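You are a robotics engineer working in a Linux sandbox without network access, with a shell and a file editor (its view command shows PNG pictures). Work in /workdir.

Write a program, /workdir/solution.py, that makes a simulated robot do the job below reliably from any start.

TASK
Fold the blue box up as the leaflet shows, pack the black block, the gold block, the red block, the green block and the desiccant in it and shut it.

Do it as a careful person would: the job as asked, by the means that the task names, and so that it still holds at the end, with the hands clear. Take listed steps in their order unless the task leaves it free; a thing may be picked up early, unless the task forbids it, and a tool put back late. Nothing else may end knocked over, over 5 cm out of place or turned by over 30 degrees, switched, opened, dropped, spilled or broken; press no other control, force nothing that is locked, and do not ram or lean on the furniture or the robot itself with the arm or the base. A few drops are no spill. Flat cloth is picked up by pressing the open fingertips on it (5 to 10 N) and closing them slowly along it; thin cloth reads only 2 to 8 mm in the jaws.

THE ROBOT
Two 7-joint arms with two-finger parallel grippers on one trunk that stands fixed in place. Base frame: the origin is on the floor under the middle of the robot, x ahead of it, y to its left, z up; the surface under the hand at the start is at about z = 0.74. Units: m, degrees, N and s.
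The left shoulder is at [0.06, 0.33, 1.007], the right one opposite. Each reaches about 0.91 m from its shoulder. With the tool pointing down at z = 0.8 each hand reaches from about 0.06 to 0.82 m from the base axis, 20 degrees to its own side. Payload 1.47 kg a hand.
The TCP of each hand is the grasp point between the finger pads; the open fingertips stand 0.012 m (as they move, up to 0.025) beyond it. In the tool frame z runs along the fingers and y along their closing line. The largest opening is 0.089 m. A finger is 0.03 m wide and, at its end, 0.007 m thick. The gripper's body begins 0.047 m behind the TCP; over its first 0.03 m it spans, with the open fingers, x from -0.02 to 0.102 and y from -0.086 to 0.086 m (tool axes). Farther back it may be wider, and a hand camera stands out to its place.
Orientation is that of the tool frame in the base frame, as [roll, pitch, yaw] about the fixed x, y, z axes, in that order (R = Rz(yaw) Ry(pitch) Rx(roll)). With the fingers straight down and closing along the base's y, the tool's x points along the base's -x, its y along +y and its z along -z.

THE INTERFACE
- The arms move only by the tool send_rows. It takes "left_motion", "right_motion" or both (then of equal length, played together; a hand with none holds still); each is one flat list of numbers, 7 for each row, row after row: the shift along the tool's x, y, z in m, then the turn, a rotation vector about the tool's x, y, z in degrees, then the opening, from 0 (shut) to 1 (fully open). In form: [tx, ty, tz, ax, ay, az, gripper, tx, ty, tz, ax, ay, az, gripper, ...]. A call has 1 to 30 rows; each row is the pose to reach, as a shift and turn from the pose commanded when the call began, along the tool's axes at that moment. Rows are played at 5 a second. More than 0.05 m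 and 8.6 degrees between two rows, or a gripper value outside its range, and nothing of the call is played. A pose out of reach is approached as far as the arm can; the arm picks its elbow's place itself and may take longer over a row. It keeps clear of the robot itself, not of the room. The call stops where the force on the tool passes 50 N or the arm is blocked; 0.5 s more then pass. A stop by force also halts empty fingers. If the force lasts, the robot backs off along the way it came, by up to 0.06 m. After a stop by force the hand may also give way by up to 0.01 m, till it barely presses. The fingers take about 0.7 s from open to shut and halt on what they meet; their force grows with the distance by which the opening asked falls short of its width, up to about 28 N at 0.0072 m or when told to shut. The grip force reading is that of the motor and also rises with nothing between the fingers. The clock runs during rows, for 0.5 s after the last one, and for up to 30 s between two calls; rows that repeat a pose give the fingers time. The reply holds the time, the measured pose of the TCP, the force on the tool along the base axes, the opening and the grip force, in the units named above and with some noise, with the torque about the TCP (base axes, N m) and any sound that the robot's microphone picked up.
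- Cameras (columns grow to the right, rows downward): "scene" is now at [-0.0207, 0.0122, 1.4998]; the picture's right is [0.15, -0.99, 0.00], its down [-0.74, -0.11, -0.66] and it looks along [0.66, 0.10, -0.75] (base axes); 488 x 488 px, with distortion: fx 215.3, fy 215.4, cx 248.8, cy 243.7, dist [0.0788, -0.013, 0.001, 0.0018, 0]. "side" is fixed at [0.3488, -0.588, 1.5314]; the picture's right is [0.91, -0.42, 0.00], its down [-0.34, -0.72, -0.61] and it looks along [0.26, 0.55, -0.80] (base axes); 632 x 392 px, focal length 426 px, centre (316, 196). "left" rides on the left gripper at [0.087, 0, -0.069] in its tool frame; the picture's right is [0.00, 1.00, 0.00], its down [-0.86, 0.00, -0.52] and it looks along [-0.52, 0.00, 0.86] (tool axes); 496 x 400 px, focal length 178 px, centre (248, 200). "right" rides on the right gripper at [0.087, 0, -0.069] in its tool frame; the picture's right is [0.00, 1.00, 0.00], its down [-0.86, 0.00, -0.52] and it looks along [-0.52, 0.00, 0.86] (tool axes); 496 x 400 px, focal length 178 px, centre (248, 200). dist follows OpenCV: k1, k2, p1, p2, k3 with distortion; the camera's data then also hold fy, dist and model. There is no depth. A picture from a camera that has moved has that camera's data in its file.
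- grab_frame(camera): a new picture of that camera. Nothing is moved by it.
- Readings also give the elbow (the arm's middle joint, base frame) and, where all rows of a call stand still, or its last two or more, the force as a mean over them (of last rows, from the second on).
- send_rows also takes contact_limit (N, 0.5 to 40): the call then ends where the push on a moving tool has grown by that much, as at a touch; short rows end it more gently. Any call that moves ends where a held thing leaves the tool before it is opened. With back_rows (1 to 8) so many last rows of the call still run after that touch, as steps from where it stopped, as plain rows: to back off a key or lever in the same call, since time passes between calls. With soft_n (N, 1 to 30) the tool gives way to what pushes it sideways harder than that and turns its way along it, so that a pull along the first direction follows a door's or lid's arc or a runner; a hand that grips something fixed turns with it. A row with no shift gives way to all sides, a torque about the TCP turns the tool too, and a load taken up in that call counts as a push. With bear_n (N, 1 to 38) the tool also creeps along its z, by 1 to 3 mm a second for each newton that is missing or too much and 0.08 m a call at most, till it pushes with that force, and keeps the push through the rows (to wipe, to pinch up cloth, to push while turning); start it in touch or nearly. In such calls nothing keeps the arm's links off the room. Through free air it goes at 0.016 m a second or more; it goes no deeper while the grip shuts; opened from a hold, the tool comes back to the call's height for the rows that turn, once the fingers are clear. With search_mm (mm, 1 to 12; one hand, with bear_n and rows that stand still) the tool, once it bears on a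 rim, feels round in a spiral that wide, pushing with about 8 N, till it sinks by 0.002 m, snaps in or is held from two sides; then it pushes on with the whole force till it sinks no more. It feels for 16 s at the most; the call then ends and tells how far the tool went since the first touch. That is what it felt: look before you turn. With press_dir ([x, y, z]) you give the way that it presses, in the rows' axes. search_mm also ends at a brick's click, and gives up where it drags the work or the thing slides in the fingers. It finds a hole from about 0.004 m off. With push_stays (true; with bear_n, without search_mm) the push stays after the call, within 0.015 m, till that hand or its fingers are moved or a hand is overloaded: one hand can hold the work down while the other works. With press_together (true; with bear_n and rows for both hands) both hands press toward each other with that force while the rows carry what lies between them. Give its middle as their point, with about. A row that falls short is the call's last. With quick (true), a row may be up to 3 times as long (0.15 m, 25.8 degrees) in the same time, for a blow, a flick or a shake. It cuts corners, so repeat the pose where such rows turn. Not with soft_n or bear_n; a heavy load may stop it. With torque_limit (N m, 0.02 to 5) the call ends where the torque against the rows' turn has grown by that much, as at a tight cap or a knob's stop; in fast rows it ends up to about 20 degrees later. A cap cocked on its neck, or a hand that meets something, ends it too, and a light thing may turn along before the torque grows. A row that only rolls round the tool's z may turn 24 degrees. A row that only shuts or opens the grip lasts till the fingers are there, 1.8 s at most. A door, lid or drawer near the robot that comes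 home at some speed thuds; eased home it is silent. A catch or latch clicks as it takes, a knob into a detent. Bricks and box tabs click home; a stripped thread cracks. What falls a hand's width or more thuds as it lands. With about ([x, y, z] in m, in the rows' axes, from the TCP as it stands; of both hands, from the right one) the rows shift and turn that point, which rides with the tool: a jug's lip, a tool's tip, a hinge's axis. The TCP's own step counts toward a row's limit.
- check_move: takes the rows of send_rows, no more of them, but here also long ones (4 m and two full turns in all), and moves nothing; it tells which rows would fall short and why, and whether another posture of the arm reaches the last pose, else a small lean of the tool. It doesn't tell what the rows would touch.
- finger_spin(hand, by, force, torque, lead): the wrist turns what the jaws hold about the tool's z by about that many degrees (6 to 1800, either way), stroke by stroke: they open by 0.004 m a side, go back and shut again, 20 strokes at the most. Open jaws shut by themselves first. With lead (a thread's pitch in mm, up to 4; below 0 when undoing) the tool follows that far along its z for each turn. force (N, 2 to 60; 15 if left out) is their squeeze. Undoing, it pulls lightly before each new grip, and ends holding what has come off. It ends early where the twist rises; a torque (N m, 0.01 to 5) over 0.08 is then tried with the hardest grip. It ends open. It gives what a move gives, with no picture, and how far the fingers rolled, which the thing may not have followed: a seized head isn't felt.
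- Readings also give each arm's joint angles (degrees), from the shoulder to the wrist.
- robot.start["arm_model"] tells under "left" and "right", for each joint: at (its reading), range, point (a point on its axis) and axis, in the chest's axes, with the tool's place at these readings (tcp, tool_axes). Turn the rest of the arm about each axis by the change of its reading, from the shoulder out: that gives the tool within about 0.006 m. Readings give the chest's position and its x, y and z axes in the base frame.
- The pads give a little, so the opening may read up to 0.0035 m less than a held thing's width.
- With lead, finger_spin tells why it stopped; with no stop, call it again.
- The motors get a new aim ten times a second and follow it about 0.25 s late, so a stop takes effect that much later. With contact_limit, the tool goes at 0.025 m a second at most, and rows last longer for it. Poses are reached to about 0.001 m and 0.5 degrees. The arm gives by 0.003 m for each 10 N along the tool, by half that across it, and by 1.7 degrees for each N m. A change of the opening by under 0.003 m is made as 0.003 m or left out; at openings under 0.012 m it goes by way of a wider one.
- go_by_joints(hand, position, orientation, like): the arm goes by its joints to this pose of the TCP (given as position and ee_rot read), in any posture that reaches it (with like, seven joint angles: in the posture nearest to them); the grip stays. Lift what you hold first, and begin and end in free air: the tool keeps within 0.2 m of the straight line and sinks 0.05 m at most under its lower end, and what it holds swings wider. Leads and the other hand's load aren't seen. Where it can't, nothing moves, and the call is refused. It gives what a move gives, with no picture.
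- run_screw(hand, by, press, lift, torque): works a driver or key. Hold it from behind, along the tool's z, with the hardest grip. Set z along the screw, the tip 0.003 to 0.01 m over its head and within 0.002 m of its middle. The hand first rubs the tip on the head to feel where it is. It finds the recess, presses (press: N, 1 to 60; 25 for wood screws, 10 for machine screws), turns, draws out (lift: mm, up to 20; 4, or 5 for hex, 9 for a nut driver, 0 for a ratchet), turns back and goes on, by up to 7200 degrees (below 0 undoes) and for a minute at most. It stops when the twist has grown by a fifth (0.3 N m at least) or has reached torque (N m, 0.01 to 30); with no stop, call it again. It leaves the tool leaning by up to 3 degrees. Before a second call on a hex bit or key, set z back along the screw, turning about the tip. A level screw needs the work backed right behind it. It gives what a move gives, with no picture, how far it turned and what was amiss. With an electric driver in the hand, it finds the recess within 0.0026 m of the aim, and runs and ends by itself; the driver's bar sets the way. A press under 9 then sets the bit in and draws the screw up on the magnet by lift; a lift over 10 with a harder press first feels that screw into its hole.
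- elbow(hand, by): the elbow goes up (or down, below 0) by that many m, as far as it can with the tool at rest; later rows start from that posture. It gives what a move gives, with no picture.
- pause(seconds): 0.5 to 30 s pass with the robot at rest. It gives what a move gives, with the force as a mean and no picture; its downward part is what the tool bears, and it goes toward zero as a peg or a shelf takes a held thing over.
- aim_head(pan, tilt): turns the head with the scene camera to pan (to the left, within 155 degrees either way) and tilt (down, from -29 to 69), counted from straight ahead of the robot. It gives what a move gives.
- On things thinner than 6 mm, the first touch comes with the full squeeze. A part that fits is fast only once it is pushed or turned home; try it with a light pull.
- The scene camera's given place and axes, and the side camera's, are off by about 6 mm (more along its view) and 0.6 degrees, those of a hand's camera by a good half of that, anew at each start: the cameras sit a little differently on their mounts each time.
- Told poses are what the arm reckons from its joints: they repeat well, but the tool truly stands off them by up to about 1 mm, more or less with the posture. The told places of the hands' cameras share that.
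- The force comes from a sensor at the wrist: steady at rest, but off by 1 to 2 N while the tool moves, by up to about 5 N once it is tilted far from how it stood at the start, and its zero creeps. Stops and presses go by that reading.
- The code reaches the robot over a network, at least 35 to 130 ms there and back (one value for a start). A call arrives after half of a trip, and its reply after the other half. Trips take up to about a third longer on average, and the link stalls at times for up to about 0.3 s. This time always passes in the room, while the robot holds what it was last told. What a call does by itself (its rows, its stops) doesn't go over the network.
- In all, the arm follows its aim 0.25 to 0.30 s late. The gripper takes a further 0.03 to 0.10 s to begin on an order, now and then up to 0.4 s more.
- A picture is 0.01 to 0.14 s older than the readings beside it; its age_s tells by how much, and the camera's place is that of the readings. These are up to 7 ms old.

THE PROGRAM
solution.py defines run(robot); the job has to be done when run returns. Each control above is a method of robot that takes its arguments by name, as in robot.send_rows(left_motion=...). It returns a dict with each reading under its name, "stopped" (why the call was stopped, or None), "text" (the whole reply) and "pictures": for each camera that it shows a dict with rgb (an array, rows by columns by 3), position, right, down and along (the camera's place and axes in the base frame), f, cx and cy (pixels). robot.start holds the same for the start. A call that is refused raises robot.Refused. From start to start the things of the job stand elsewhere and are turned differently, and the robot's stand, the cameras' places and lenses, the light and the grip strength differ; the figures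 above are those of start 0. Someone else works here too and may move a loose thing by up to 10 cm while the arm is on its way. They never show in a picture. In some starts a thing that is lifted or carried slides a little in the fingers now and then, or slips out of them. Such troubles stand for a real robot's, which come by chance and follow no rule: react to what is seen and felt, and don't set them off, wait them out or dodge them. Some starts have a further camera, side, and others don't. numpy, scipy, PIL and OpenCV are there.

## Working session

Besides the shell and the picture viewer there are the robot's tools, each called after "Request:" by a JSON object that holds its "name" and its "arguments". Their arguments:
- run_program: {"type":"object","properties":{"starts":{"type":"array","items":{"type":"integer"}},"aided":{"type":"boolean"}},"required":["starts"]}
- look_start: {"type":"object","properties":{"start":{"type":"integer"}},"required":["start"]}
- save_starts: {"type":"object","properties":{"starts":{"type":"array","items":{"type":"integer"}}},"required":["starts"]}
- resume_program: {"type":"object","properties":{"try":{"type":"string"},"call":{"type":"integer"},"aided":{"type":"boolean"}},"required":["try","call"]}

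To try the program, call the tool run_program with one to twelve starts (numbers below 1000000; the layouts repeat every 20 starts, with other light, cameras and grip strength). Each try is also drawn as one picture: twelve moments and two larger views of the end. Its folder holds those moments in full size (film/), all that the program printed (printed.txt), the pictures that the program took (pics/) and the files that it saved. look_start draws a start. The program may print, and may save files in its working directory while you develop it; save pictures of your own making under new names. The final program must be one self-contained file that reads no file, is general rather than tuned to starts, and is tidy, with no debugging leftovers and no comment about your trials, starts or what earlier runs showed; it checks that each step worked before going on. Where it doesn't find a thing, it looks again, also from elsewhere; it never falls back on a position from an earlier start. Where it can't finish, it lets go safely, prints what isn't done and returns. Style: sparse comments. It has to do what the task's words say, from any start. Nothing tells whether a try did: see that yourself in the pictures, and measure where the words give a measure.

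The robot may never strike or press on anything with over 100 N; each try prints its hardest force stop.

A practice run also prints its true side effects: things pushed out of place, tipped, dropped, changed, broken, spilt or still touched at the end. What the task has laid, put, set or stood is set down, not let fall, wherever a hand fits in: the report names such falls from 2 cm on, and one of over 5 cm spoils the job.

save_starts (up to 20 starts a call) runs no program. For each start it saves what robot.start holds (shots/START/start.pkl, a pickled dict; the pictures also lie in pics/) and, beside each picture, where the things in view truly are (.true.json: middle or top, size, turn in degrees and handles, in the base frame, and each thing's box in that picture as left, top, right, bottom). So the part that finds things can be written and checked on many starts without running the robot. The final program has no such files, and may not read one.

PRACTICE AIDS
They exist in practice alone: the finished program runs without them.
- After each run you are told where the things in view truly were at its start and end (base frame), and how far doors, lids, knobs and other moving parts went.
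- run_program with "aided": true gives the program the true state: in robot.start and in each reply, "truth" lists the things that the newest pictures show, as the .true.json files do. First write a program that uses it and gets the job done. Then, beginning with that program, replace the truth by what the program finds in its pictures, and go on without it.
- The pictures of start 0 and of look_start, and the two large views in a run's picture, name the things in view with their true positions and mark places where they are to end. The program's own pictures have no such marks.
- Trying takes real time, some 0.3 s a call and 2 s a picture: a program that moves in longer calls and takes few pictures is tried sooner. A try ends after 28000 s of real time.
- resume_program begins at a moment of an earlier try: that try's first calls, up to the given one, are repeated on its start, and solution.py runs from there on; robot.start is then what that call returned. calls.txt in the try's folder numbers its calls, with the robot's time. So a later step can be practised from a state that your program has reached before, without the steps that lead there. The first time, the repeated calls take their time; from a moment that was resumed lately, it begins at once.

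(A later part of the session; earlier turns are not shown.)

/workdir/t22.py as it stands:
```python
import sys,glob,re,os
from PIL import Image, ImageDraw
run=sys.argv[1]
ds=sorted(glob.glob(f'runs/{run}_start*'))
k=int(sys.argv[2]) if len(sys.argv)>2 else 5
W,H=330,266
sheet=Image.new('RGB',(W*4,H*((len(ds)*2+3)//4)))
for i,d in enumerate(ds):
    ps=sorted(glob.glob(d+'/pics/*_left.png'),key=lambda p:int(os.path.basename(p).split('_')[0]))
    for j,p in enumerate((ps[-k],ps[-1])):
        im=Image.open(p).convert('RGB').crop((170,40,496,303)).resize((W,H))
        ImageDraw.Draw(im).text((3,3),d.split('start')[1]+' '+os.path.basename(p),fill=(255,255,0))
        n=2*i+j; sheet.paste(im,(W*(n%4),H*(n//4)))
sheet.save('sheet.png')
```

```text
truly, at the start (base frame, m): blue box middle [0.525, 0.058, 0.741], turned 175.0 degrees; black block middle [0.732, 0.325, 0.758], turned 167.0 degrees; blue box inside top [0.525, 0.057, 0.743], turned 175.0 degrees; gold block middle [0.73, 0.235, 0.758], turned -101.0 degrees; red block middle [0.747, 0.068, 0.758], turned -102.0 degrees; green block middle [0.732, -0.122, 0.758], turned 12.0 degrees; desiccant middle [0.752, -0.052, 0.754], turned -65.0 degrees; blue box right front ear middle [0.429, 0.18, 0.741], turned to -0.0 degrees (shut 90.0, open 0.0); blue air plug middle [0.627, -0.456, 0.747], turned 90.0 degrees; blue box inner wall middle [0.539, 0.224, 0.741], turned to 0.0 degrees (shut 90.0, open 0.0); blue box wall top middle [0.537, 0.197, 0.741], turned to -0.0 degrees (shut 90.0, open 0.0); blue box front wall middle [0.534, 0.169, 0.741], turned to -0.0 degrees (shut 90.0, open 0.0); blue box right side middle [0.419, 0.068, 0.741], turned to 0.0 degrees (shut 90.0, open 0.0); green air line middle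 [0.506, -0.37, 0.743]; green air plug middle [0.627, -0.394, 0.747], turned 90.0 degrees; blue box left front ear middle [0.64, 0.161, 0.741], turned to -0.0 degrees (shut 90.0, open 0.0)
truly, at the end (base frame, m): blue box middle [0.475, 0.059, 0.741], turned -174.0 degrees; black block middle [0.514, 0.095, 0.761], turned -174.0 degrees; blue box inside top [0.475, 0.057, 0.743], turned -174.0 degrees; gold block middle [0.524, 0.027, 0.761], turned -83.0 degrees; red block middle [0.468, 0.09, 0.761], turned -83.0 degrees; green block middle [0.474, 0.021, 0.761], turned 6.0 degrees; desiccant middle [0.426, 0.051, 0.757], turned -85.0 degrees; blue box wall top middle [0.466, 0.142, 0.79], turned to 93.3 degrees (shut 90.0, open 0.0); blue box front wall middle [0.466, 0.145, 0.766], turned to 89.4 degrees (shut 90.0, open 0.0); blue box lid flap middle [0.467, 0.135, 0.767], turned to 89.8 degrees (shut 90.0, open 0.0); blue box inner wall middle [0.466, 0.138, 0.766], turned to 85.8 degrees (shut 90.0, open 0.0); blue box left front ear middle [0.518, 0.147, 0.766], turned to 89.6 degrees (shut 90.0, open 0.0); blue box right front ear middle [0.414, 0.137, 0.766], turned to 89.6 degrees (shut 90.0, open 0.0); blue box lid middle [0.475, 0.055, 0.789], turned to 90.5 degrees (shut 90.0, open 0.0); blue box back wall middle [0.484, -0.027, 0.766], turned to 90.6 degrees (shut 90.0, open 0.0); blue box left back ear middle [0.537, -0.016, 0.766], turned to 93.8 degrees (shut 90.0, open 0.0)
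truly, parts that move: blue box right front ear turns from 90 (shut) to 0 (open) degrees: -0 at the start, -38.8 to 144.3 on the way, 89.6 at the end; blue box inner wall turns from 90 (shut) to 0 (open) degrees: 0 at the start, -10.6 to 108.7 on the way, 85.8 at the end; blue box wall top turns from 90 (shut) to 0 (open) degrees: -0 at the start, -0 to 97.2 on the way, 93.3 at the end; blue box front wall turns from 90 (shut) to 0 (open) degrees: -0 at the start, -0.1 to 90.7 on the way, 89.4 at the end; blue box right side turns from 90 (shut) to 0 (open) degrees: 0 at the start, 0 to 149.4 on the way, 89.8 at the end; blue box left front ear turns from 90 (shut) to 0 (open) degrees: -0 at the start, -56.3 to 134.9 on the way, 89.6 at the end; blue box lid flap turns from 90 (shut) to 0 (open) degrees: 0 at the start, -8.8 to 151 on the way, 89.8 at the end; blue box left lid wing turns from 90 (shut) to 0 (open) degrees: 0 at the start, -0.1 to 96.6 on the way, 87.8 at the end
The box is folded, packed and shut.

start 760913: the program ran to its end; ended at 890 s after 570 calls; force stops 0; side effects: none; picture: runs/071_start760913/film.png
truly, at the start (base frame, m): blue box middle [0.434, -0.059, 0.741], turned -164.0 degrees; black block middle [0.633, 0.175, 0.758], turned -179.0 degrees; blue box inside top [0.434, -0.061, 0.743], turned -164.0 degrees; gold block middle [0.629, 0.089, 0.758], turned -76.0 degrees; red block middle [0.636, -0.021, 0.758], turned 20.0 degrees; green block middle [0.633, -0.107, 0.758], turned -109.0 degrees; desiccant middle [0.642, -0.295, 0.754], turned 115.0 degrees; blue box right back ear middle [0.363, -0.195, 0.741], turned to 0.0 degrees (shut 90.0, open 0.0); blue box back wall middle [0.465,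 -0.166, 0.741], turned to -0.0 degrees (shut 90.0, open 0.0); blue box right lid wing middle [0.403, -0.298, 0.741], turned to 0.0 degrees (shut 90.0, open 0.0); blue box lid middle [0.495, -0.268, 0.741], turned to 0.0 degrees (shut 90.0, open 0.0); blue box inner wall middle [0.387, 0.101, 0.741], turned to 0.0 degrees (shut 90.0, open 0.0); blue box right side middle [0.332, -0.089, 0.741], turned to 0.0 degrees (shut 90.0, open 0.0); blue box wall top middle [0.394, 0.074, 0.741], turned to 0.0 degrees (shut 90.0, open 0.0); blue box left front ear middle [0.504, 0.079, 0.741], turned to -0.0 degrees (shut 90.0, open 0.0); blue box front wall middle [0.402, 0.048, 0.741], turned to -0.0 degrees (shut 90.0, open 0.0)
truly, at the end (base frame, m): blue box middle [0.436, -0.063, 0.741], turned 180.0 degrees; black block middle [0.478, -0.033, 0.761], turned 180.0 degrees; blue box inside top [0.436, -0.065, 0.743], turned 180.0 degrees; gold block middle [0.476, -0.103, 0.761], turned -90.0 degrees; red block middle [0.431, -0.033, 0.761], turned 0.0 degrees; green block middle [0.433, -0.103, 0.761], turned 179.0 degrees; desiccant middle [0.387, -0.068, 0.757], turned 111.0 degrees; blue box wall top middle [0.437, 0.02, 0.79], turned to 93.5 degrees (shut 90.0, open 0.0); blue box front wall middle [0.437, 0.023, 0.766], turned to 89.4 degrees (shut 90.0, open 0.0); blue box inner wall middle [0.437, 0.016, 0.766], turned to 85.7 degrees (shut 90.0, open 0.0); blue box lid flap middle [0.437, 0.013, 0.765], turned to 89.1 degrees (shut 90.0, open 0.0); blue box left front ear middle [0.489, 0.02, 0.766], turned to 89.6 degrees (shut 90.0, open 0.0); blue box right front ear middle [0.384, 0.02, 0.766], turned to 89.6 degrees (shut 90.0, open 0.0); blue box lid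 middle [0.436, -0.068, 0.788], turned to 91.2 degrees (shut 90.0, open 0.0); blue box back wall middle [0.436, -0.15, 0.766], turned to 90.6 degrees (shut 90.0, open 0.0); blue box left back ear middle [0.49, -0.146, 0.766], turned to 91.8 degrees (shut 90.0, open 0.0)
truly, parts that move: blue box right back ear turns from 90 (shut) to 0 (open) degrees: 0 at the start, -35.9 to 161.3 on the way, 92.1 at the end; blue box back wall turns from 90 (shut) to 0 (open) degrees: -0 at the start, -0 to 90.6 on the way, 90.6 at the end; blue box right lid wing turns from 90 (shut) to 0 (open) degrees: 0 at the start, -0.1 to 98.4 on the way, 87.8 at the end; blue box lid turns from 90 (shut) to 0 (open) degrees: 0 at the start, -0.2 to 91.2 on the way, 91.2 at the end; blue box inner wall turns from 90 (shut) to 0 (open) degrees: 0 at the start, -10 to 109 on the way, 85.7 at the end; blue box right side turns from 90 (shut) to 0 (open) degrees: 0 at the start, -0.1 to 148.6 on the way, 89.7 at the end; blue box wall top turns from 90 (shut) to 0 (open) degrees: 0 at the start, 0 to 97.4 on the way, 93.5 at the end; blue box left front ear turns from 90 (shut) to 0 (open) degrees: -0 at the start, -60.7 to 141.5 on the way, 89.6 at the end
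The box is folded, packed and shut.

start 145095: the program ran to its end; ended at 847 s after 550 calls; force stops 0; side effects: none; picture: runs/071_start145095/film.png
truly, at the start (base frame, m): blue box middle [0.582, 0.046, 0.741], turned 172.0 degrees; black block middle [0.802, 0.33, 0.758], turned -122.0 degrees; blue box inside top [0.581, 0.044, 0.743], turned 172.0 degrees; gold block middle [0.803, 0.139, 0.758], turned -97.0 degrees; red block middle [0.771, 0.008, 0.758], turned -98.0 degrees; green block middle [0.77, -0.065, 0.758], turned -113.0 degrees; desiccant middle [0.722, -0.139, 0.754], turned -119.0 degrees; blue box lid middle [0.552, -0.169, 0.741], turned to 0.0 degrees (shut 90.0, open 0.0); blue box lid flap middle [0.538, -0.27, 0.741], turned to 0.0 degrees (shut 90.0, open 0.0); blue box left lid wing middle [0.647, -0.185, 0.741], turned to 0.0 degrees (shut 90.0, open 0.0); blue box right front ear middle [0.492, 0.172, 0.741], turned to -0.0 degrees (shut 90.0, open 0.0); blue box right lid wing middle [0.457, -0.159, 0.741], turned to 0.0 degrees (shut 90.0, open 0.0); blue box back wall middle [0.567, -0.064, 0.741], turned to -0.0 degrees (shut 90.0, open 0.0); blue box inner wall middle [0.604, 0.211, 0.741], turned to 0.0 degrees (shut 90.0, open 0.0); blue box wall top middle [0.601, 0.184, 0.741], turned to -0.0 degrees (shut 90.0, open 0.0); blue box front wall middle [0.597, 0.156, 0.741], turned to -0.0 degrees (shut 90.0, open 0.0)
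truly, at the end (base frame, m): blue box middle [0.523, 0.013, 0.741], turned -179.0 degrees; black block middle [0.566, 0.043, 0.761], turned -90.0 degrees; blue box inside top [0.523, 0.012, 0.743], turned -179.0 degrees; gold block middle [0.567, -0.025, 0.761], turned -89.0 degrees; red block middle [0.519, 0.042, 0.761], turned -89.0 degrees; green block middle [0.521, -0.027, 0.761], turned -89.0 degrees; desiccant middle [0.476, 0.008, 0.757], turned -119.0 degrees; blue box wall top middle [0.523, 0.097, 0.79], turned to 93.7 degrees (shut 90.0, open 0.0); blue box front wall middle [0.522, 0.1, 0.766], turned to 89.4 degrees (shut 90.0, open 0.0); blue box lid flap middle [0.523, 0.09, 0.767], turned to 89.7 degrees (shut 90.0, open 0.0); blue box inner wall middle [0.523, 0.093, 0.766], turned to 85.5 degrees (shut 90.0, open 0.0); blue box left front ear middle [0.575, 0.097, 0.766], turned to 89.6 degrees (shut 90.0, open 0.0); blue box right front ear middle [0.47, 0.096, 0.766], turned to 89.6 degrees (shut 90.0, open 0.0); blue box lid middle [0.523, 0.009, 0.789], turned to 90.7 degrees (shut 90.0, open 0.0); blue box back wall middle [0.524, -0.073, 0.766], turned to 90.6 degrees (shut 90.0, open 0.0); blue box left back ear middle [0.578, -0.068, 0.766], turned to 92.4 degrees (shut 90.0, open 0.0)
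truly, parts that move: blue box lid turns from 90 (shut) to 0 (open) degrees: 0 at the start, -0.2 to 90.7 on the way, 90.7 at the end; blue box lid flap turns from 90 (shut) to 0 (open) degrees: 0 at the start, -8.9 to 152.6 on the way, 89.7 at the end; blue box left lid wing turns from 90 (shut) to 0 (open) degrees: 0 at the start, -0.3 to 94.4 on the way, 87.8 at the end; blue box right front ear turns from 90 (shut) to 0 (open) degrees: -0 at the start, -43.7 to 140.9 on the way, 89.6 at the end; blue box right lid wing turns from 90 (shut) to 0 (open) degrees: 0 at the start, 0 to 98.1 on the way, 87.8 at the end; blue box back wall turns from 90 (shut) to 0 (open) degrees: -0 at the start, -0 to 90.6 on the way, 90.6 at the end; blue box inner wall turns from 90 (shut) to 0 (open) degrees: 0 at the start, -10.1 to 108.5 on the way, 85.5 at the end; blue box wall top turns from 90 (shut) to 0 (open) degrees: -0 at the start, -0 to 97.5 on the way, 93.7 at the end
The box is folded, packed and shut.

start 931837: the program ran to its end; ended at 831 s after 556 calls; force stops 0; side effects: none; picture: runs/071_start931837/film.png
truly, at the start (base frame, m): blue box middle [0.594, 0.075, 0.741], turned 164.0 degrees; black block middle [0.801, 0.211, 0.758], turned -161.0 degrees; blue box inside top [0.593, 0.073, 0.743], turned 164.0 degrees; gold block middle [0.792, 0.107, 0.758], turned -112.0 degrees; red block middle [0.793, 0.009, 0.758], turned 72.0 degrees; green block middle [0.789, -0.062, 0.758], turned -73.0 degrees; desiccant middle [0.779, -0.177, 0.754], turned 34.0 degrees; blue box right front ear middle [0.523, 0.213, 0.741], turned to -0.0 degrees (shut 90.0, open 0.0); blue box inner wall middle [0.64, 0.235, 0.741], turned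 to 0.0 degrees (shut 90.0, open 0.0); blue box wall top middle [0.633, 0.209, 0.741], turned to -0.0 degrees (shut 90.0, open 0.0); blue box right lid wing middle [0.44, -0.11, 0.741], turned to 0.0 degrees (shut 90.0, open 0.0); blue box lid flap middle [0.504, -0.231, 0.741], turned to 0.0 degrees (shut 90.0, open 0.0); blue box front wall middle [0.625, 0.182, 0.741], turned to -0.0 degrees (shut 90.0, open 0.0); folded orange shirt middle [0.625, 0.488, 0.769], turned -89.0 degrees; blue box lid middle [0.533, -0.134, 0.741], turned to 0.0 degrees (shut 90.0, open 0.0); folded orange shirt middle [0.632, 0.491, 0.749], turned -91.0 degrees
truly, at the end (base frame, m): blue box middle [0.542, -0.08, 0.741], turned 179.0 degrees; black block middle [0.583, -0.051, 0.761], turned 179.0 degrees; blue box inside top [0.542, -0.082, 0.743], turned 179.0 degrees; gold block middle [0.583, -0.119, 0.761], turned -90.0 degrees; red block middle [0.539, -0.049, 0.761], turned 89.0 degrees; green block middle [0.536, -0.117, 0.761], turned -90.0 degrees; desiccant middle [0.492, -0.082, 0.757], turned 35.0 degrees; blue box wall top middle [0.543, 0.004, 0.791], turned to 89.0 degrees (shut 90.0, open 0.0); blue box front wall middle [0.543, 0.007, 0.766], turned to 89.4 degrees (shut 90.0, open 0.0); blue box lid flap middle [0.543, -0.003, 0.768], turned to 90.0 degrees (shut 90.0, open 0.0); blue box inner wall middle [0.543, 0.0, 0.766], turned to 90.1 degrees (shut 90.0, open 0.0); blue box left front ear middle [0.596, 0.002, 0.766], turned to 89.6 degrees (shut 90.0, open 0.0); blue box lid middle [0.542, -0.084, 0.789], turned to 90.4 degrees (shut 90.0, open 0.0); blue box back wall middle [0.54, -0.166, 0.766], turned to 90.6 degrees (shut 90.0, open 0.0); blue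 box left back ear middle [0.594, -0.163, 0.766], turned to 93.0 degrees (shut 90.0, open 0.0); blue box left lid wing middle [0.619, -0.083, 0.77], turned to 87.8 degrees (shut 90.0, open 0.0)
truly, parts that move: blue box right front ear turns from 90 (shut) to 0 (open) degrees: -0 at the start, -27.9 to 138 on the way, 89.6 at the end; blue box inner wall turns from 90 (shut) to 0 (open) degrees: 0 at the start, -9.3 to 109.4 on the way, 90.1 at the end; blue box wall top turns from 90 (shut) to 0 (open) degrees: -0 at the start, -0 to 97.4 on the way, 89 at the end; blue box right lid wing turns from 90 (shut) to 0 (open) degrees: 0 at the start, -0.2 to 91.8 on the way, 87.7 at the end; blue box lid flap turns from 90 (shut) to 0 (open) degrees: 0 at the start, -9.8 to 152.6 on the way, 90 at the end; blue box front wall turns from 90 (shut) to 0 (open) degrees: -0 at the start, -0.1 to 90.8 on the way, 89.4 at the end; blue box lid turns from 90 (shut) to 0 (open) degrees: 0 at the start, -0.3 to 90.4 on the way, 90.4 at the end; blue box right back ear turns from 90 (shut) to 0 (open) degrees: 0 at the start, -27.9 to 161.7 on the way, 92 at the end
The box is folded, packed and shut.

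start 452659: the program ran to its end; ended at 852 s after 545 calls; force stops 0; side effects: none; picture: runs/071_start452659/film.png
truly, at the start (base frame, m): blue box middle [0.526, 0.065, 0.741], turned 168.0 degrees; black block middle [0.716, 0.178, 0.758], turned -58.0 degrees; blue box inside top [0.526, 0.063, 0.743], turned 168.0 degrees; gold block middle [0.713, -0.179, 0.758], turned 1.0 degrees; red block middle [0.789, 0.192, 0.758], turned 79.0 degrees; green block middle [0.74, -0.052, 0.758], turned -108.0 degrees; desiccant middle [0.632, -0.298, 0.754], turned 92.0 degrees; blue box right front ear middle [0.446, 0.197, 0.741], turned to -0.0 degrees (shut 90.0, open 0.0); blue box inner wall middle [0.561, 0.228, 0.741], turned to 0.0 degrees (shut 90.0, open 0.0); blue box wall top middle [0.555, 0.201, 0.741], turned to -0.0 degrees (shut 90.0, open 0.0); blue box front wall middle [0.549, 0.174, 0.741], turned to -0.0 degrees (shut 90.0, open 0.0); blue box right side middle [0.422, 0.087, 0.741], turned to 0.0 degrees (shut 90.0, open 0.0); blue box left front ear middle [0.653, 0.153, 0.741], turned to -0.0 degrees (shut 90.0, open 0.0); folded orange shirt middle [0.575, 0.488, 0.769], turned -89.0 degrees; blue box left side middle [0.63, 0.043, 0.741], turned to 0.0 degrees (shut 90.0, open 0.0); green air line middle [0.506, -0.52, 0.743]
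truly, at the end (base frame, m): blue box middle [0.503, 0.032, 0.741], turned -180.0 degrees; black block middle [0.542, 0.062, 0.761], turned -90.0 degrees; blue box inside top [0.503, 0.031, 0.743], turned -180.0 degrees; gold block middle [0.546, -0.006, 0.761], turned 0.0 degrees; red block middle [0.497, 0.06, 0.761], turned 90.0 degrees; green block middle [0.498, -0.007, 0.761], turned -89.0 degrees; desiccant middle [0.455, 0.028, 0.757], turned 112.0 degrees; blue box wall top middle [0.502, 0.116, 0.79], turned to 92.6 degrees (shut 90.0, open 0.0); blue box front wall middle [0.502, 0.119, 0.766], turned to 89.4 degrees (shut 90.0, open 0.0); blue box inner wall middle [0.502, 0.112, 0.766], turned to 86.6 degrees (shut 90.0, open 0.0); blue box lid flap middle [0.502, 0.109, 0.767], turned to 89.6 degrees (shut 90.0, open 0.0); blue box left front ear middle [0.554, 0.116, 0.766], turned to 89.6 degrees (shut 90.0, open 0.0); blue box right front ear middle [0.449, 0.115, 0.766], turned to 89.6 degrees (shut 90.0, open 0.0); blue box lid middle [0.503, 0.028, 0.789], turned to 90.8 degrees (shut 90.0, open 0.0); blue box back wall middle [0.503, -0.054, 0.766], turned to 90.6 degrees (shut 90.0, open 0.0); blue box right back ear middle [0.449, -0.05, 0.766], turned to 93.5 degrees (shut 90.0, open 0.0)
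truly, parts that move: blue box right front ear turns from 90 (shut) to 0 (open) degrees: -0 at the start, -27.9 to 146.5 on the way, 89.6 at the end; blue box inner wall turns from 90 (shut) to 0 (open) degrees: 0 at the start, -10.1 to 108.3 on the way, 86.6 at the end; blue box wall top turns from 90 (shut) to 0 (open) degrees: -0 at the start, -0 to 97.4 on the way, 92.6 at the end; blue box front wall turns from 90 (shut) to 0 (open) degrees: -0 at the start, -0.1 to 90.7 on the way, 89.4 at the end; blue box right side turns from 90 (shut) to 0 (open) degrees: 0 at the start, -0.1 to 146.6 on the way, 89.5 at the end; blue box left front ear turns from 90 (shut) to 0 (open) degrees: -0 at the start, -53.2 to 139.1 on the way, 89.6 at the end; blue box left side turns from 90 (shut) to 0 (open) degrees: 0 at the start, 0 to 153.4 on the way, 89.8 at the end; blue box lid flap turns from 90 (shut) to 0 (open) degrees: 0 at the start, -9.2 to 150.8 on the way, 89.6 at the end
The box is folded, packed and shut.

start 308443: the program ran to its end; ended at 933 s after 560 calls; force stops 0; side effects: none; picture: runs/071_start308443/film.png
truly, at the start (base frame, m): blue box middle [0.41, 0.049, 0.741], turned 157.0 degrees; black block middle [0.599, 0.31, 0.758], turned -54.0 degrees; blue box inside top [0.41, 0.047, 0.743], turned 157.0 degrees; gold block middle [0.586, 0.229, 0.758], turned 139.0 degrees; red block middle [0.638, -0.222, 0.758], turned 139.0 degrees; green block middle [0.593, -0.06, 0.758], turned -89.0 degrees; desiccant middle [0.583, 0.004, 0.754], turned -74.0 degrees; blue box left back ear middle [0.464, -0.095, 0.741], turned to 0.0 degrees (shut 90.0, open 0.0); blue box left lid wing middle [0.412, -0.192,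 0.741], turned to 0.0 degrees (shut 90.0, open 0.0); blue box lid middle [0.325, -0.151, 0.741], turned to 0.0 degrees (shut 90.0, open 0.0); blue box back wall middle [0.367, -0.054, 0.741], turned to -0.0 degrees (shut 90.0, open 0.0); blue box right front ear middle [0.357, 0.194, 0.741], turned to -0.0 degrees (shut 90.0, open 0.0); blue box left side middle [0.508, 0.007, 0.741], turned to 0.0 degrees (shut 90.0, open 0.0); blue box inner wall middle [0.476, 0.202, 0.741], turned to 0.0 degrees (shut 90.0, open 0.0); blue box wall top middle [0.465, 0.177, 0.741], turned to -0.0 degrees (shut 90.0, open 0.0); blue box lid flap middle [0.285, -0.244, 0.741], turned to 0.0 degrees (shut 90.0, open 0.0)
truly, at the end (base frame, m): blue box middle [0.411, 0.058, 0.741], turned -180.0 degrees; black block middle [0.453, 0.088, 0.761], turned -90.0 degrees; blue box inside top [0.411, 0.056, 0.743], turned -180.0 degrees; gold block middle [0.455, 0.02, 0.761], turned -180.0 degrees; red block middle [0.406, 0.089, 0.761], turned 90.0 degrees; green block middle [0.407, 0.02, 0.761], turned -90.0 degrees; desiccant middle [0.362, 0.053, 0.757], turned -74.0 degrees; blue box wall top middle [0.411, 0.141, 0.79], turned to 93.4 degrees (shut 90.0, open 0.0); blue box front wall middle [0.411, 0.145, 0.766], turned to 89.4 degrees (shut 90.0, open 0.0); blue box lid flap middle [0.411, 0.134, 0.768], turned to 90.0 degrees (shut 90.0, open 0.0); blue box inner wall middle [0.411, 0.137, 0.766], turned to 85.7 degrees (shut 90.0, open 0.0); blue box left front ear middle [0.463, 0.141, 0.766], turned to 89.6 degrees (shut 90.0, open 0.0); blue box right front ear middle [0.358, 0.141, 0.766], turned to 89.6 degrees (shut 90.0, open 0.0); blue box lid middle [0.411, 0.053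, 0.789], turned to 90.3 degrees (shut 90.0, open 0.0); blue box back wall middle [0.411, -0.029, 0.766], turned to 90.5 degrees (shut 90.0, open 0.0); blue box left back ear middle [0.465, -0.023, 0.766], turned to 93.9 degrees (shut 90.0, open 0.0)
truly, parts that move: blue box left back ear turns from 90 (shut) to 0 (open) degrees: 0 at the start, -38.4 to 165.5 on the way, 93.9 at the end; blue box left lid wing turns from 90 (shut) to 0 (open) degrees: 0 at the start, -0.2 to 94.7 on the way, 87.8 at the end; blue box lid turns from 90 (shut) to 0 (open) degrees: 0 at the start, -0.2 to 90.3 on the way, 90.3 at the end; blue box back wall turns from 90 (shut) to 0 (open) degrees: -0 at the start, -0 to 90.6 on the way, 90.5 at the end; blue box right front ear turns from 90 (shut) to 0 (open) degrees: -0 at the start, -26.7 to 142.5 on the way, 89.6 at the end; blue box left side turns from 90 (shut) to 0 (open) degrees: 0 at the start, 0 to 149.4 on the way, 89.8 at the end; blue box inner wall turns from 90 (shut) to 0 (open) degrees: 0 at the start, -9.7 to 108.5 on the way, 85.7 at the end; blue box wall top turns from 90 (shut) to 0 (open) degrees: -0 at the start, -0 to 97.5 on the way, 93.4 at the end
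The box is folded, packed and shut.

start 677234: the program ran to its end; ended at 865 s after 550 calls; force stops 0; side effects: none; picture: runs/071_start677234/film.png
truly, at the start (base frame, m): blue box middle [0.507, 0.053, 0.741], turned 166.0 degrees; black block middle [0.773, 0.323, 0.758], turned -58.0 degrees; blue box inside top [0.507, 0.052, 0.743], turned 166.0 degrees; gold block middle [0.696, 0.101, 0.758], turned -85.0 degrees; red block middle [0.708, 0.022, 0.758], turned 89.0 degrees; green block middle [0.708, -0.211, 0.758], turned -100.0 degrees; desiccant middle [0.668, -0.081, 0.754], turned 163.0 degrees; blue box lid middle [0.453, -0.157, 0.741], turned to 0.0 degrees (shut 90.0, open 0.0); blue box left lid wing middle [0.546, -0.184, 0.741], turned to 0.0 degrees (shut 90.0, open 0.0); blue box lid flap middle [0.428, -0.256, 0.741], turned to 0.0 degrees (shut 90.0, open 0.0); blue box right lid wing middle [0.359, -0.137, 0.741], turned to 0.0 degrees (shut 90.0, open 0.0); blue box back wall middle [0.48, -0.055, 0.741], turned to -0.0 degrees (shut 90.0, open 0.0); blue box left back ear middle [0.582, -0.08, 0.741], turned to 0.0 degrees (shut 90.0, open 0.0); blue box right front ear middle [0.432, 0.188, 0.741], turned to -0.0 degrees (shut 90.0, open 0.0); blue box right back ear middle [0.377, -0.028, 0.741], turned to 0.0 degrees (shut 90.0, open 0.0); green air plug middle [0.577, -0.396, 0.747], turned 90.0 degrees
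truly, at the end (base frame, m): blue box middle [0.485, 0.052, 0.741], turned 180.0 degrees; black block middle [0.529, 0.082, 0.761], turned -180.0 degrees; blue box inside top [0.485, 0.051, 0.743], turned 180.0 degrees; gold block middle [0.527, 0.013, 0.761], turned -90.0 degrees; red block middle [0.481, 0.083, 0.761], turned 90.0 degrees; green block middle [0.481, 0.014, 0.761], turned -90.0 degrees; desiccant middle [0.436, 0.047, 0.757], turned 162.0 degrees; blue box wall top middle [0.486, 0.136, 0.79], turned to 92.6 degrees (shut 90.0, open 0.0); blue box front wall middle [0.486, 0.139, 0.766], turned to 89.4 degrees (shut 90.0, open 0.0); blue box lid flap middle [0.486, 0.129, 0.767], turned to 89.6 degrees (shut 90.0, open 0.0); blue box inner wall middle [0.486, 0.132, 0.766], turned to 86.6 degrees (shut 90.0, open 0.0); blue box left front ear middle [0.538, 0.136, 0.766], turned to 89.6 degrees (shut 90.0, open 0.0); blue box right front ear middle [0.433, 0.136, 0.766], turned to 89.6 degrees (shut 90.0, open 0.0); blue box lid middle [0.485, 0.048, 0.789], turned to 90.7 degrees (shut 90.0, open 0.0); blue box back wall middle [0.485, -0.034, 0.766], turned to 90.5 degrees (shut 90.0, open 0.0); blue box left back ear middle [0.539, -0.03, 0.766], turned to 91.3 degrees (shut 90.0, open 0.0)
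truly, parts that move: blue box lid turns from 90 (shut) to 0 (open) degrees: 0 at the start, -0.3 to 90.7 on the way, 90.7 at the end; blue box left lid wing turns from 90 (shut) to 0 (open) degrees: 0 at the start, -0.3 to 93.9 on the way, 87.8 at the end; blue box lid flap turns from 90 (shut) to 0 (open) degrees: 0 at the start, -8.9 to 151.1 on the way, 89.6 at the end; blue box right lid wing turns from 90 (shut) to 0 (open) degrees: 0 at the start, -0.2 to 96.6 on the way, 87.8 at the end; blue box back wall turns from 90 (shut) to 0 (open) degrees: -0 at the start, -0 to 90.6 on the way, 90.5 at the end; blue box left back ear turns from 90 (shut) to 0 (open) degrees: 0 at the start, -42.5 to 164.3 on the way, 91.3 at the end; blue box right front ear turns from 90 (shut) to 0 (open) degrees: -0 at the start, -27.9 to 143.8 on the way, 89.6 at the end; blue box right back ear turns from 90 (shut) to 0 (open) degrees: 0 at the start, -27.9 to 161.8 on the way, 92.3 at the end
The box is folded, packed and shut.

start 19921: the program ran to its end; ended at 882 s after 566 calls; force stops 0; side effects: none; picture: runs/071_start19921/film.png
truly, at the start (base frame, m): blue box middle [0.372, 0.157, 0.741], turned 178.0 degrees; black block middle [0.628, 0.39, 0.758], turned -79.0 degrees; blue box inside top [0.372, 0.156, 0.743], turned 178.0 degrees; gold block middle [0.587, 0.058, 0.758], turned -169.0 degrees; red block middle [0.538, 0.341, 0.758], turned -128.0 degrees; green block middle [0.584, -0.02, 0.758], turned -177.0 degrees; desiccant middle [0.578, -0.097, 0.754], turned -42.0 degrees; blue box left lid wing middle [0.46, -0.066, 0.741], turned to 0.0 degrees (shut 90.0, open 0.0); blue box lid middle [0.365, -0.06, 0.741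], turned to 0.0 degrees (shut 90.0, open 0.0); blue box left back ear middle [0.474, 0.043, 0.741], turned to 0.0 degrees (shut 90.0, open 0.0); blue box back wall middle [0.368, 0.046, 0.741], turned to -0.0 degrees (shut 90.0, open 0.0); blue box lid flap middle [0.361, -0.161, 0.741], turned to 0.0 degrees (shut 90.0, open 0.0); blue box left front ear middle [0.482, 0.266, 0.741], turned to -0.0 degrees (shut 90.0, open 0.0); blue box right lid wing middle [0.268, -0.06, 0.741], turned to 0.0 degrees (shut 90.0, open 0.0); blue box left side middle [0.478, 0.154, 0.741], turned to 0.0 degrees (shut 90.0, open 0.0); blue box inner wall middle [0.378, 0.324, 0.741], turned to 0.0 degrees (shut 90.0, open 0.0)
truly, at the end (base frame, m): blue box middle [0.397, 0.107, 0.741], turned 179.0 degrees; black block middle [0.438, 0.136, 0.761], turned -91.0 degrees; blue box inside top [0.397, 0.105, 0.743], turned 179.0 degrees; gold block middle [0.437, 0.068, 0.761], turned 179.0 degrees; red block middle [0.39, 0.138, 0.761], turned -91.0 degrees; green block middle [0.392, 0.068, 0.761], turned -91.0 degrees; desiccant middle [0.348, 0.105, 0.757], turned -42.0 degrees; blue box wall top middle [0.398, 0.191, 0.791], turned to 89.1 degrees (shut 90.0, open 0.0); blue box front wall middle [0.398, 0.194, 0.766], turned to 89.4 degrees (shut 90.0, open 0.0); blue box lid flap middle [0.397, 0.184, 0.768], turned to 90.0 degrees (shut 90.0, open 0.0); blue box inner wall middle [0.398, 0.187, 0.766], turned to 90.1 degrees (shut 90.0, open 0.0); blue box left front ear middle [0.45, 0.19, 0.766], turned to 89.6 degrees (shut 90.0, open 0.0); blue box lid middle [0.396, 0.103, 0.789], turned to 90.3 degrees (shut 90.0, open 0.0); blue box back wall middle [0.396, 0.021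, 0.766], turned to 90.6 degrees (shut 90.0, open 0.0); blue box left back ear middle [0.45, 0.024, 0.766], turned to 92.2 degrees (shut 90.0, open 0.0); blue box right back ear middle [0.341, 0.026, 0.766], turned to 93.6 degrees (shut 90.0, open 0.0)
truly, parts that move: blue box left lid wing turns from 90 (shut) to 0 (open) degrees: 0 at the start, 0 to 96.3 on the way, 87.8 at the end; blue box lid turns from 90 (shut) to 0 (open) degrees: 0 at the start, -0.3 to 90.3 on the way, 90.3 at the end; blue box left back ear turns from 90 (shut) to 0 (open) degrees: 0 at the start, -55.3 to 162.1 on the way, 92.2 at the end; blue box back wall turns from 90 (shut) to 0 (open) degrees: -0 at the start, -0 to 90.6 on the way, 90.6 at the end; blue box lid flap turns from 90 (shut) to 0 (open) degrees: 0 at the start, -8.8 to 151.4 on the way, 90 at the end; blue box left front ear turns from 90 (shut) to 0 (open) degrees: -0 at the start, -55.3 to 135.5 on the way, 89.6 at the end; blue box right lid wing turns from 90 (shut) to 0 (open) degrees: 0 at the start, -0.1 to 96.5 on the way, 87.7 at the end; blue box left side turns from 90 (shut) to 0 (open) degrees: 0 at the start, 0 to 154 on the way, 89.8 at the end
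The box is folded, packed and shut.

start 843510: the program ran to its end; ended at 859 s after 557 calls; force stops 0; side effects: none; picture: runs/071_start843510/film.png
truly, at the start (base frame, m): blue box middle [0.46, 0.015, 0.741], turned 169.0 degrees; black block middle [0.695, 0.24, 0.758], turned -84.0 degrees; blue box inside top [0.46, 0.013, 0.743], turned 169.0 degrees; gold block middle [0.617, 0.202, 0.758], turned 144.0 degrees; red block middle [0.639, -0.275, 0.758], turned 136.0 degrees; green block middle [0.642, -0.09, 0.758], turned -64.0 degrees; desiccant middle [0.627, 0.078, 0.754], turned 75.0 degrees; blue box lid middle [0.419, -0.199, 0.741], turned to 0.0 degrees (shut 90.0, open 0.0); blue box back wall middle [0.439, -0.094, 0.741], turned to -0.0 degrees (shut 90.0, open 0.0); blue box left lid wing middle [0.513, -0.22, 0.741], turned to 0.0 degrees (shut 90.0, open 0.0); blue box left back ear middle [0.544, -0.114, 0.741], turned to 0.0 degrees (shut 90.0, open 0.0); blue box right lid wing middle [0.324, -0.184, 0.741], turned to 0.0 degrees (shut 90.0, open 0.0); blue box right back ear middle [0.335, -0.074, 0.741], turned to 0.0 degrees (shut 90.0, open 0.0); blue box lid flap middle [0.4, -0.298, 0.741], turned to 0.0 degrees (shut 90.0, open 0.0); blue box right front ear middle [0.377, 0.145, 0.741], turned to -0.0 degrees (shut 90.0, open 0.0); blue box left side middle [0.565, -0.005, 0.741], turned to 0.0 degrees (shut 90.0, open 0.0)
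truly, at the end (base frame, m): blue box middle [0.45, 0.014, 0.741], turned -180.0 degrees; black block middle [0.492, 0.044, 0.761], turned -90.0 degrees; blue box inside top [0.45, 0.013, 0.743], turned -180.0 degrees; gold block middle [0.491, -0.025, 0.761], turned -180.0 degrees; red block middle [0.446, 0.044, 0.761], turned 90.0 degrees; green block middle [0.447, -0.024, 0.761], turned -180.0 degrees; desiccant middle [0.401, 0.009, 0.757], turned 75.0 degrees; blue box wall top middle [0.45, 0.098, 0.79], turned to 93.7 degrees (shut 90.0, open 0.0); blue box front wall middle [0.45, 0.101, 0.766], turned to 89.4 degrees (shut 90.0, open 0.0); blue box inner wall middle [0.45, 0.094, 0.766], turned to 85.5 degrees (shut 90.0, open 0.0); blue box lid flap middle [0.45, 0.091, 0.767], turned to 89.5 degrees (shut 90.0, open 0.0); blue box left front ear middle [0.502, 0.098, 0.766], turned to 89.6 degrees (shut 90.0, open 0.0); blue box right front ear middle [0.398, 0.098, 0.766], turned to 89.6 degrees (shut 90.0, open 0.0); blue box lid middle [0.451, 0.01, 0.789], turned to 90.8 degrees (shut 90.0, open 0.0); blue box back wall middle [0.451, -0.072, 0.766], turned to 90.6 degrees (shut 90.0, open 0.0); blue box left back ear middle [0.505, -0.068, 0.766], turned to 92.0 degrees (shut 90.0, open 0.0)
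truly, parts that move: blue box lid turns from 90 (shut) to 0 (open) degrees: 0 at the start, -0.3 to 90.8 on the way, 90.8 at the end; blue box back wall turns from 90 (shut) to 0 (open) degrees: -0 at the start, -0 to 90.6 on the way, 90.6 at the end; blue box left lid wing turns from 90 (shut) to 0 (open) degrees: 0 at the start, -0.5 to 95 on the way, 87.8 at the end; blue box left back ear turns from 90 (shut) to 0 (open) degrees: 0 at the start, -65 to 161.1 on the way, 92 at the end; blue box right lid wing turns from 90 (shut) to 0 (open) degrees: 0 at the start, 0 to 95.4 on the way, 87.8 at the end; blue box right back ear turns from 90 (shut) to 0 (open) degrees: 0 at the start, -34.6 to 163.4 on the way, 93.2 at the end; blue box lid flap turns from 90 (shut) to 0 (open) degrees: 0 at the start, -8.7 to 150.3 on the way, 89.5 at the end; blue box right front ear turns from 90 (shut) to 0 (open) degrees: -0 at the start, -34.6 to 142.1 on the way, 89.6 at the end
The box is folded, packed and shut.
```

```bash
cd /workdir; python3 t22.py 071 5; cmp solution.py runs/071_start604720/solution.py && echo same; grep -nE '#|open\(|pickle|truth|print\(|import ' solution.py | cut -c1-150; cat runs/071_start*/printed.txt | sort | uniq -c; for r in 060 063; do cat runs/${r}_start*/printed.txt | sort | uniq -c; echo; done
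```

```text
same
6:import re
7:from contextlib import suppress
9:import numpy as np
10:import cv2
11:from scipy.ndimage import median_filter
12:from scipy.optimize import least_squares
13:from scipy.spatial.transform import Rotation as Rot
54:# ---------------------------------------------------------------- the hands
197:            # A stop also takes the push off a hand that stood still.
281:# ---------------------------------------------------------------- the blank as a hinged model
543:# ---------------------------------------------------------------- the bench and the things on it
693:# ---------------------------------------------------------------- keeping track of the box
835:# ---------------------------------------------------------------- making room
909:# ---------------------------------------------------------------- folding the tray
1127:# ---------------------------------------------------------------- the lid
1315:# ---------------------------------------------------------------- packing
1523:# ---------------------------------------------------------------- the job
1545:            print(f'{what}: {mishap}')
1598:            print(f'Gave up: {failure}. Not done:', ', '.join(list(stages)[done:]))
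1600:    print('The box is folded, packed and shut.')
     12 The box is folded, packed and shut.

      1 Gave up: the box is not in sight. Not done: shutting the box
     11 The box is folded, packed and shut.
      1 turning the lid over: a hand fell short of its aim
```

View /workdir/sheet.png

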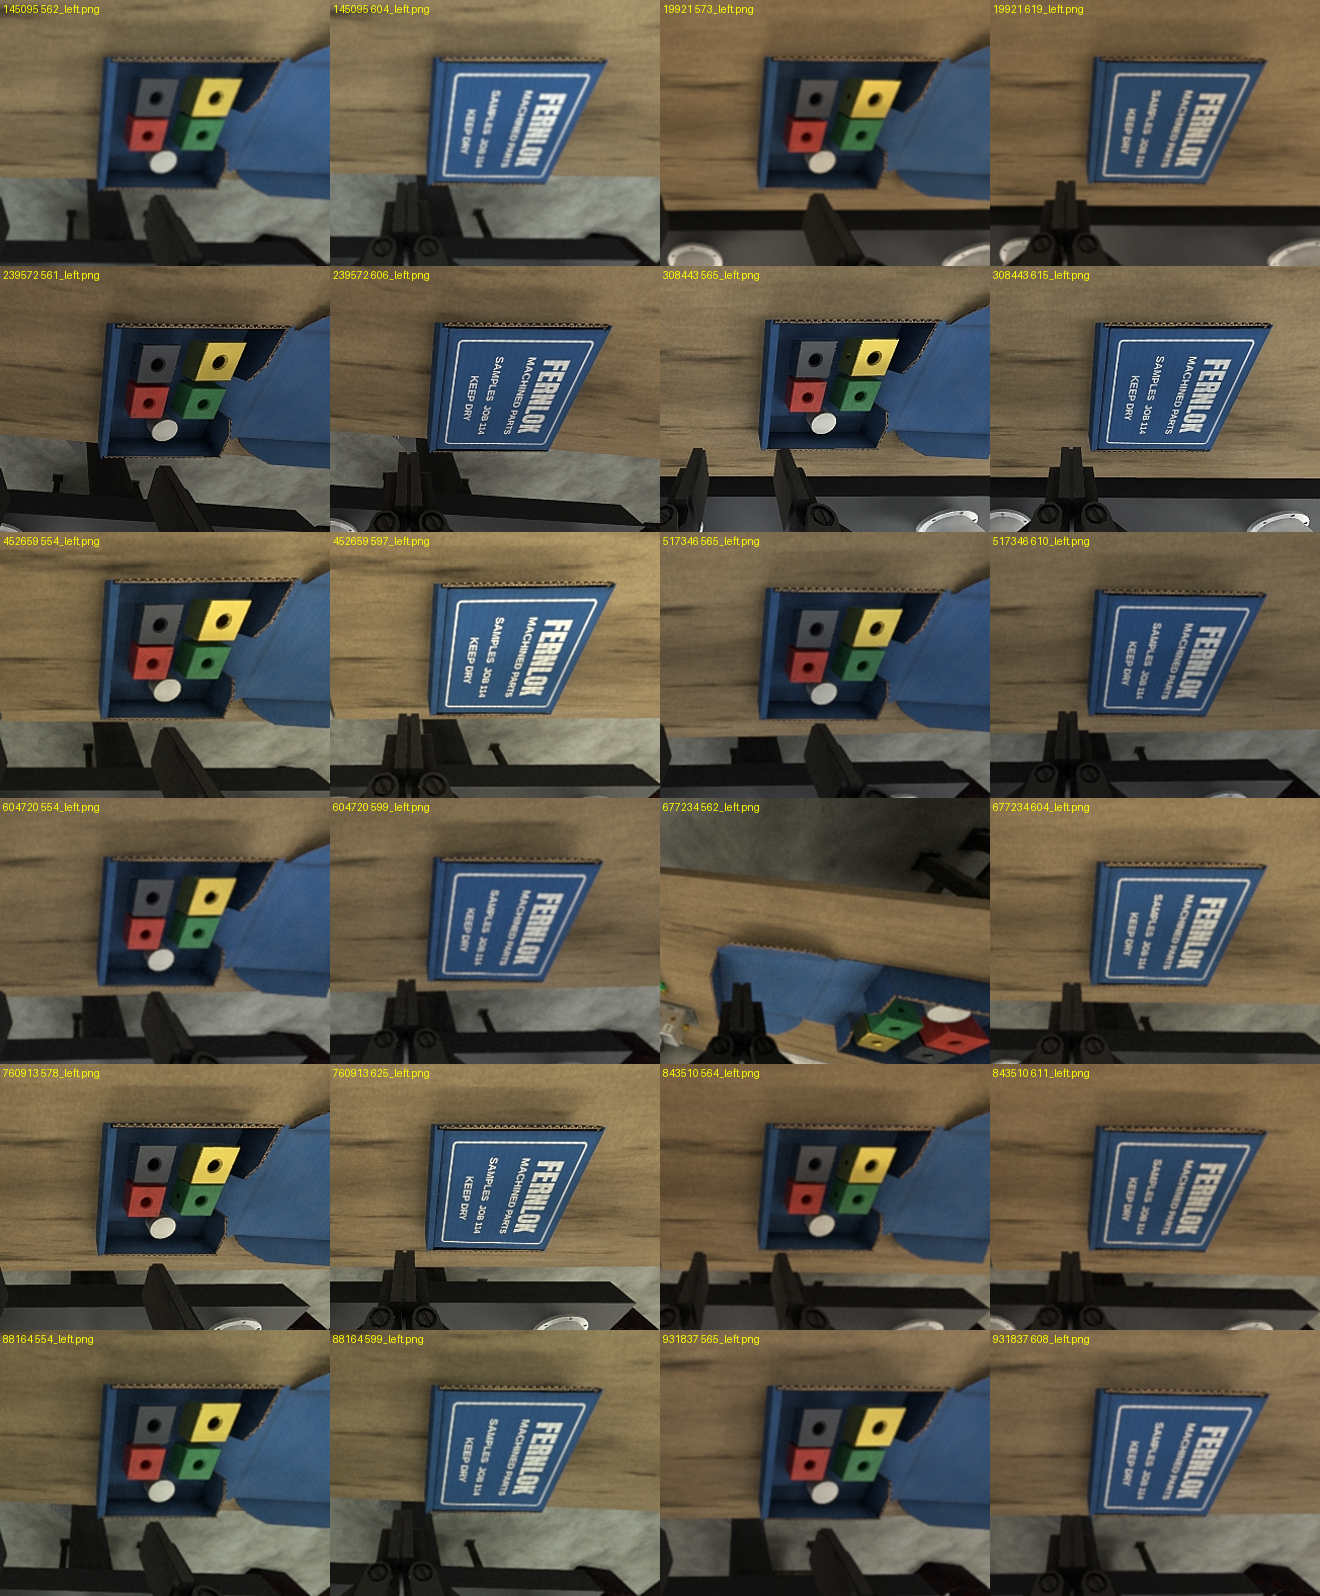

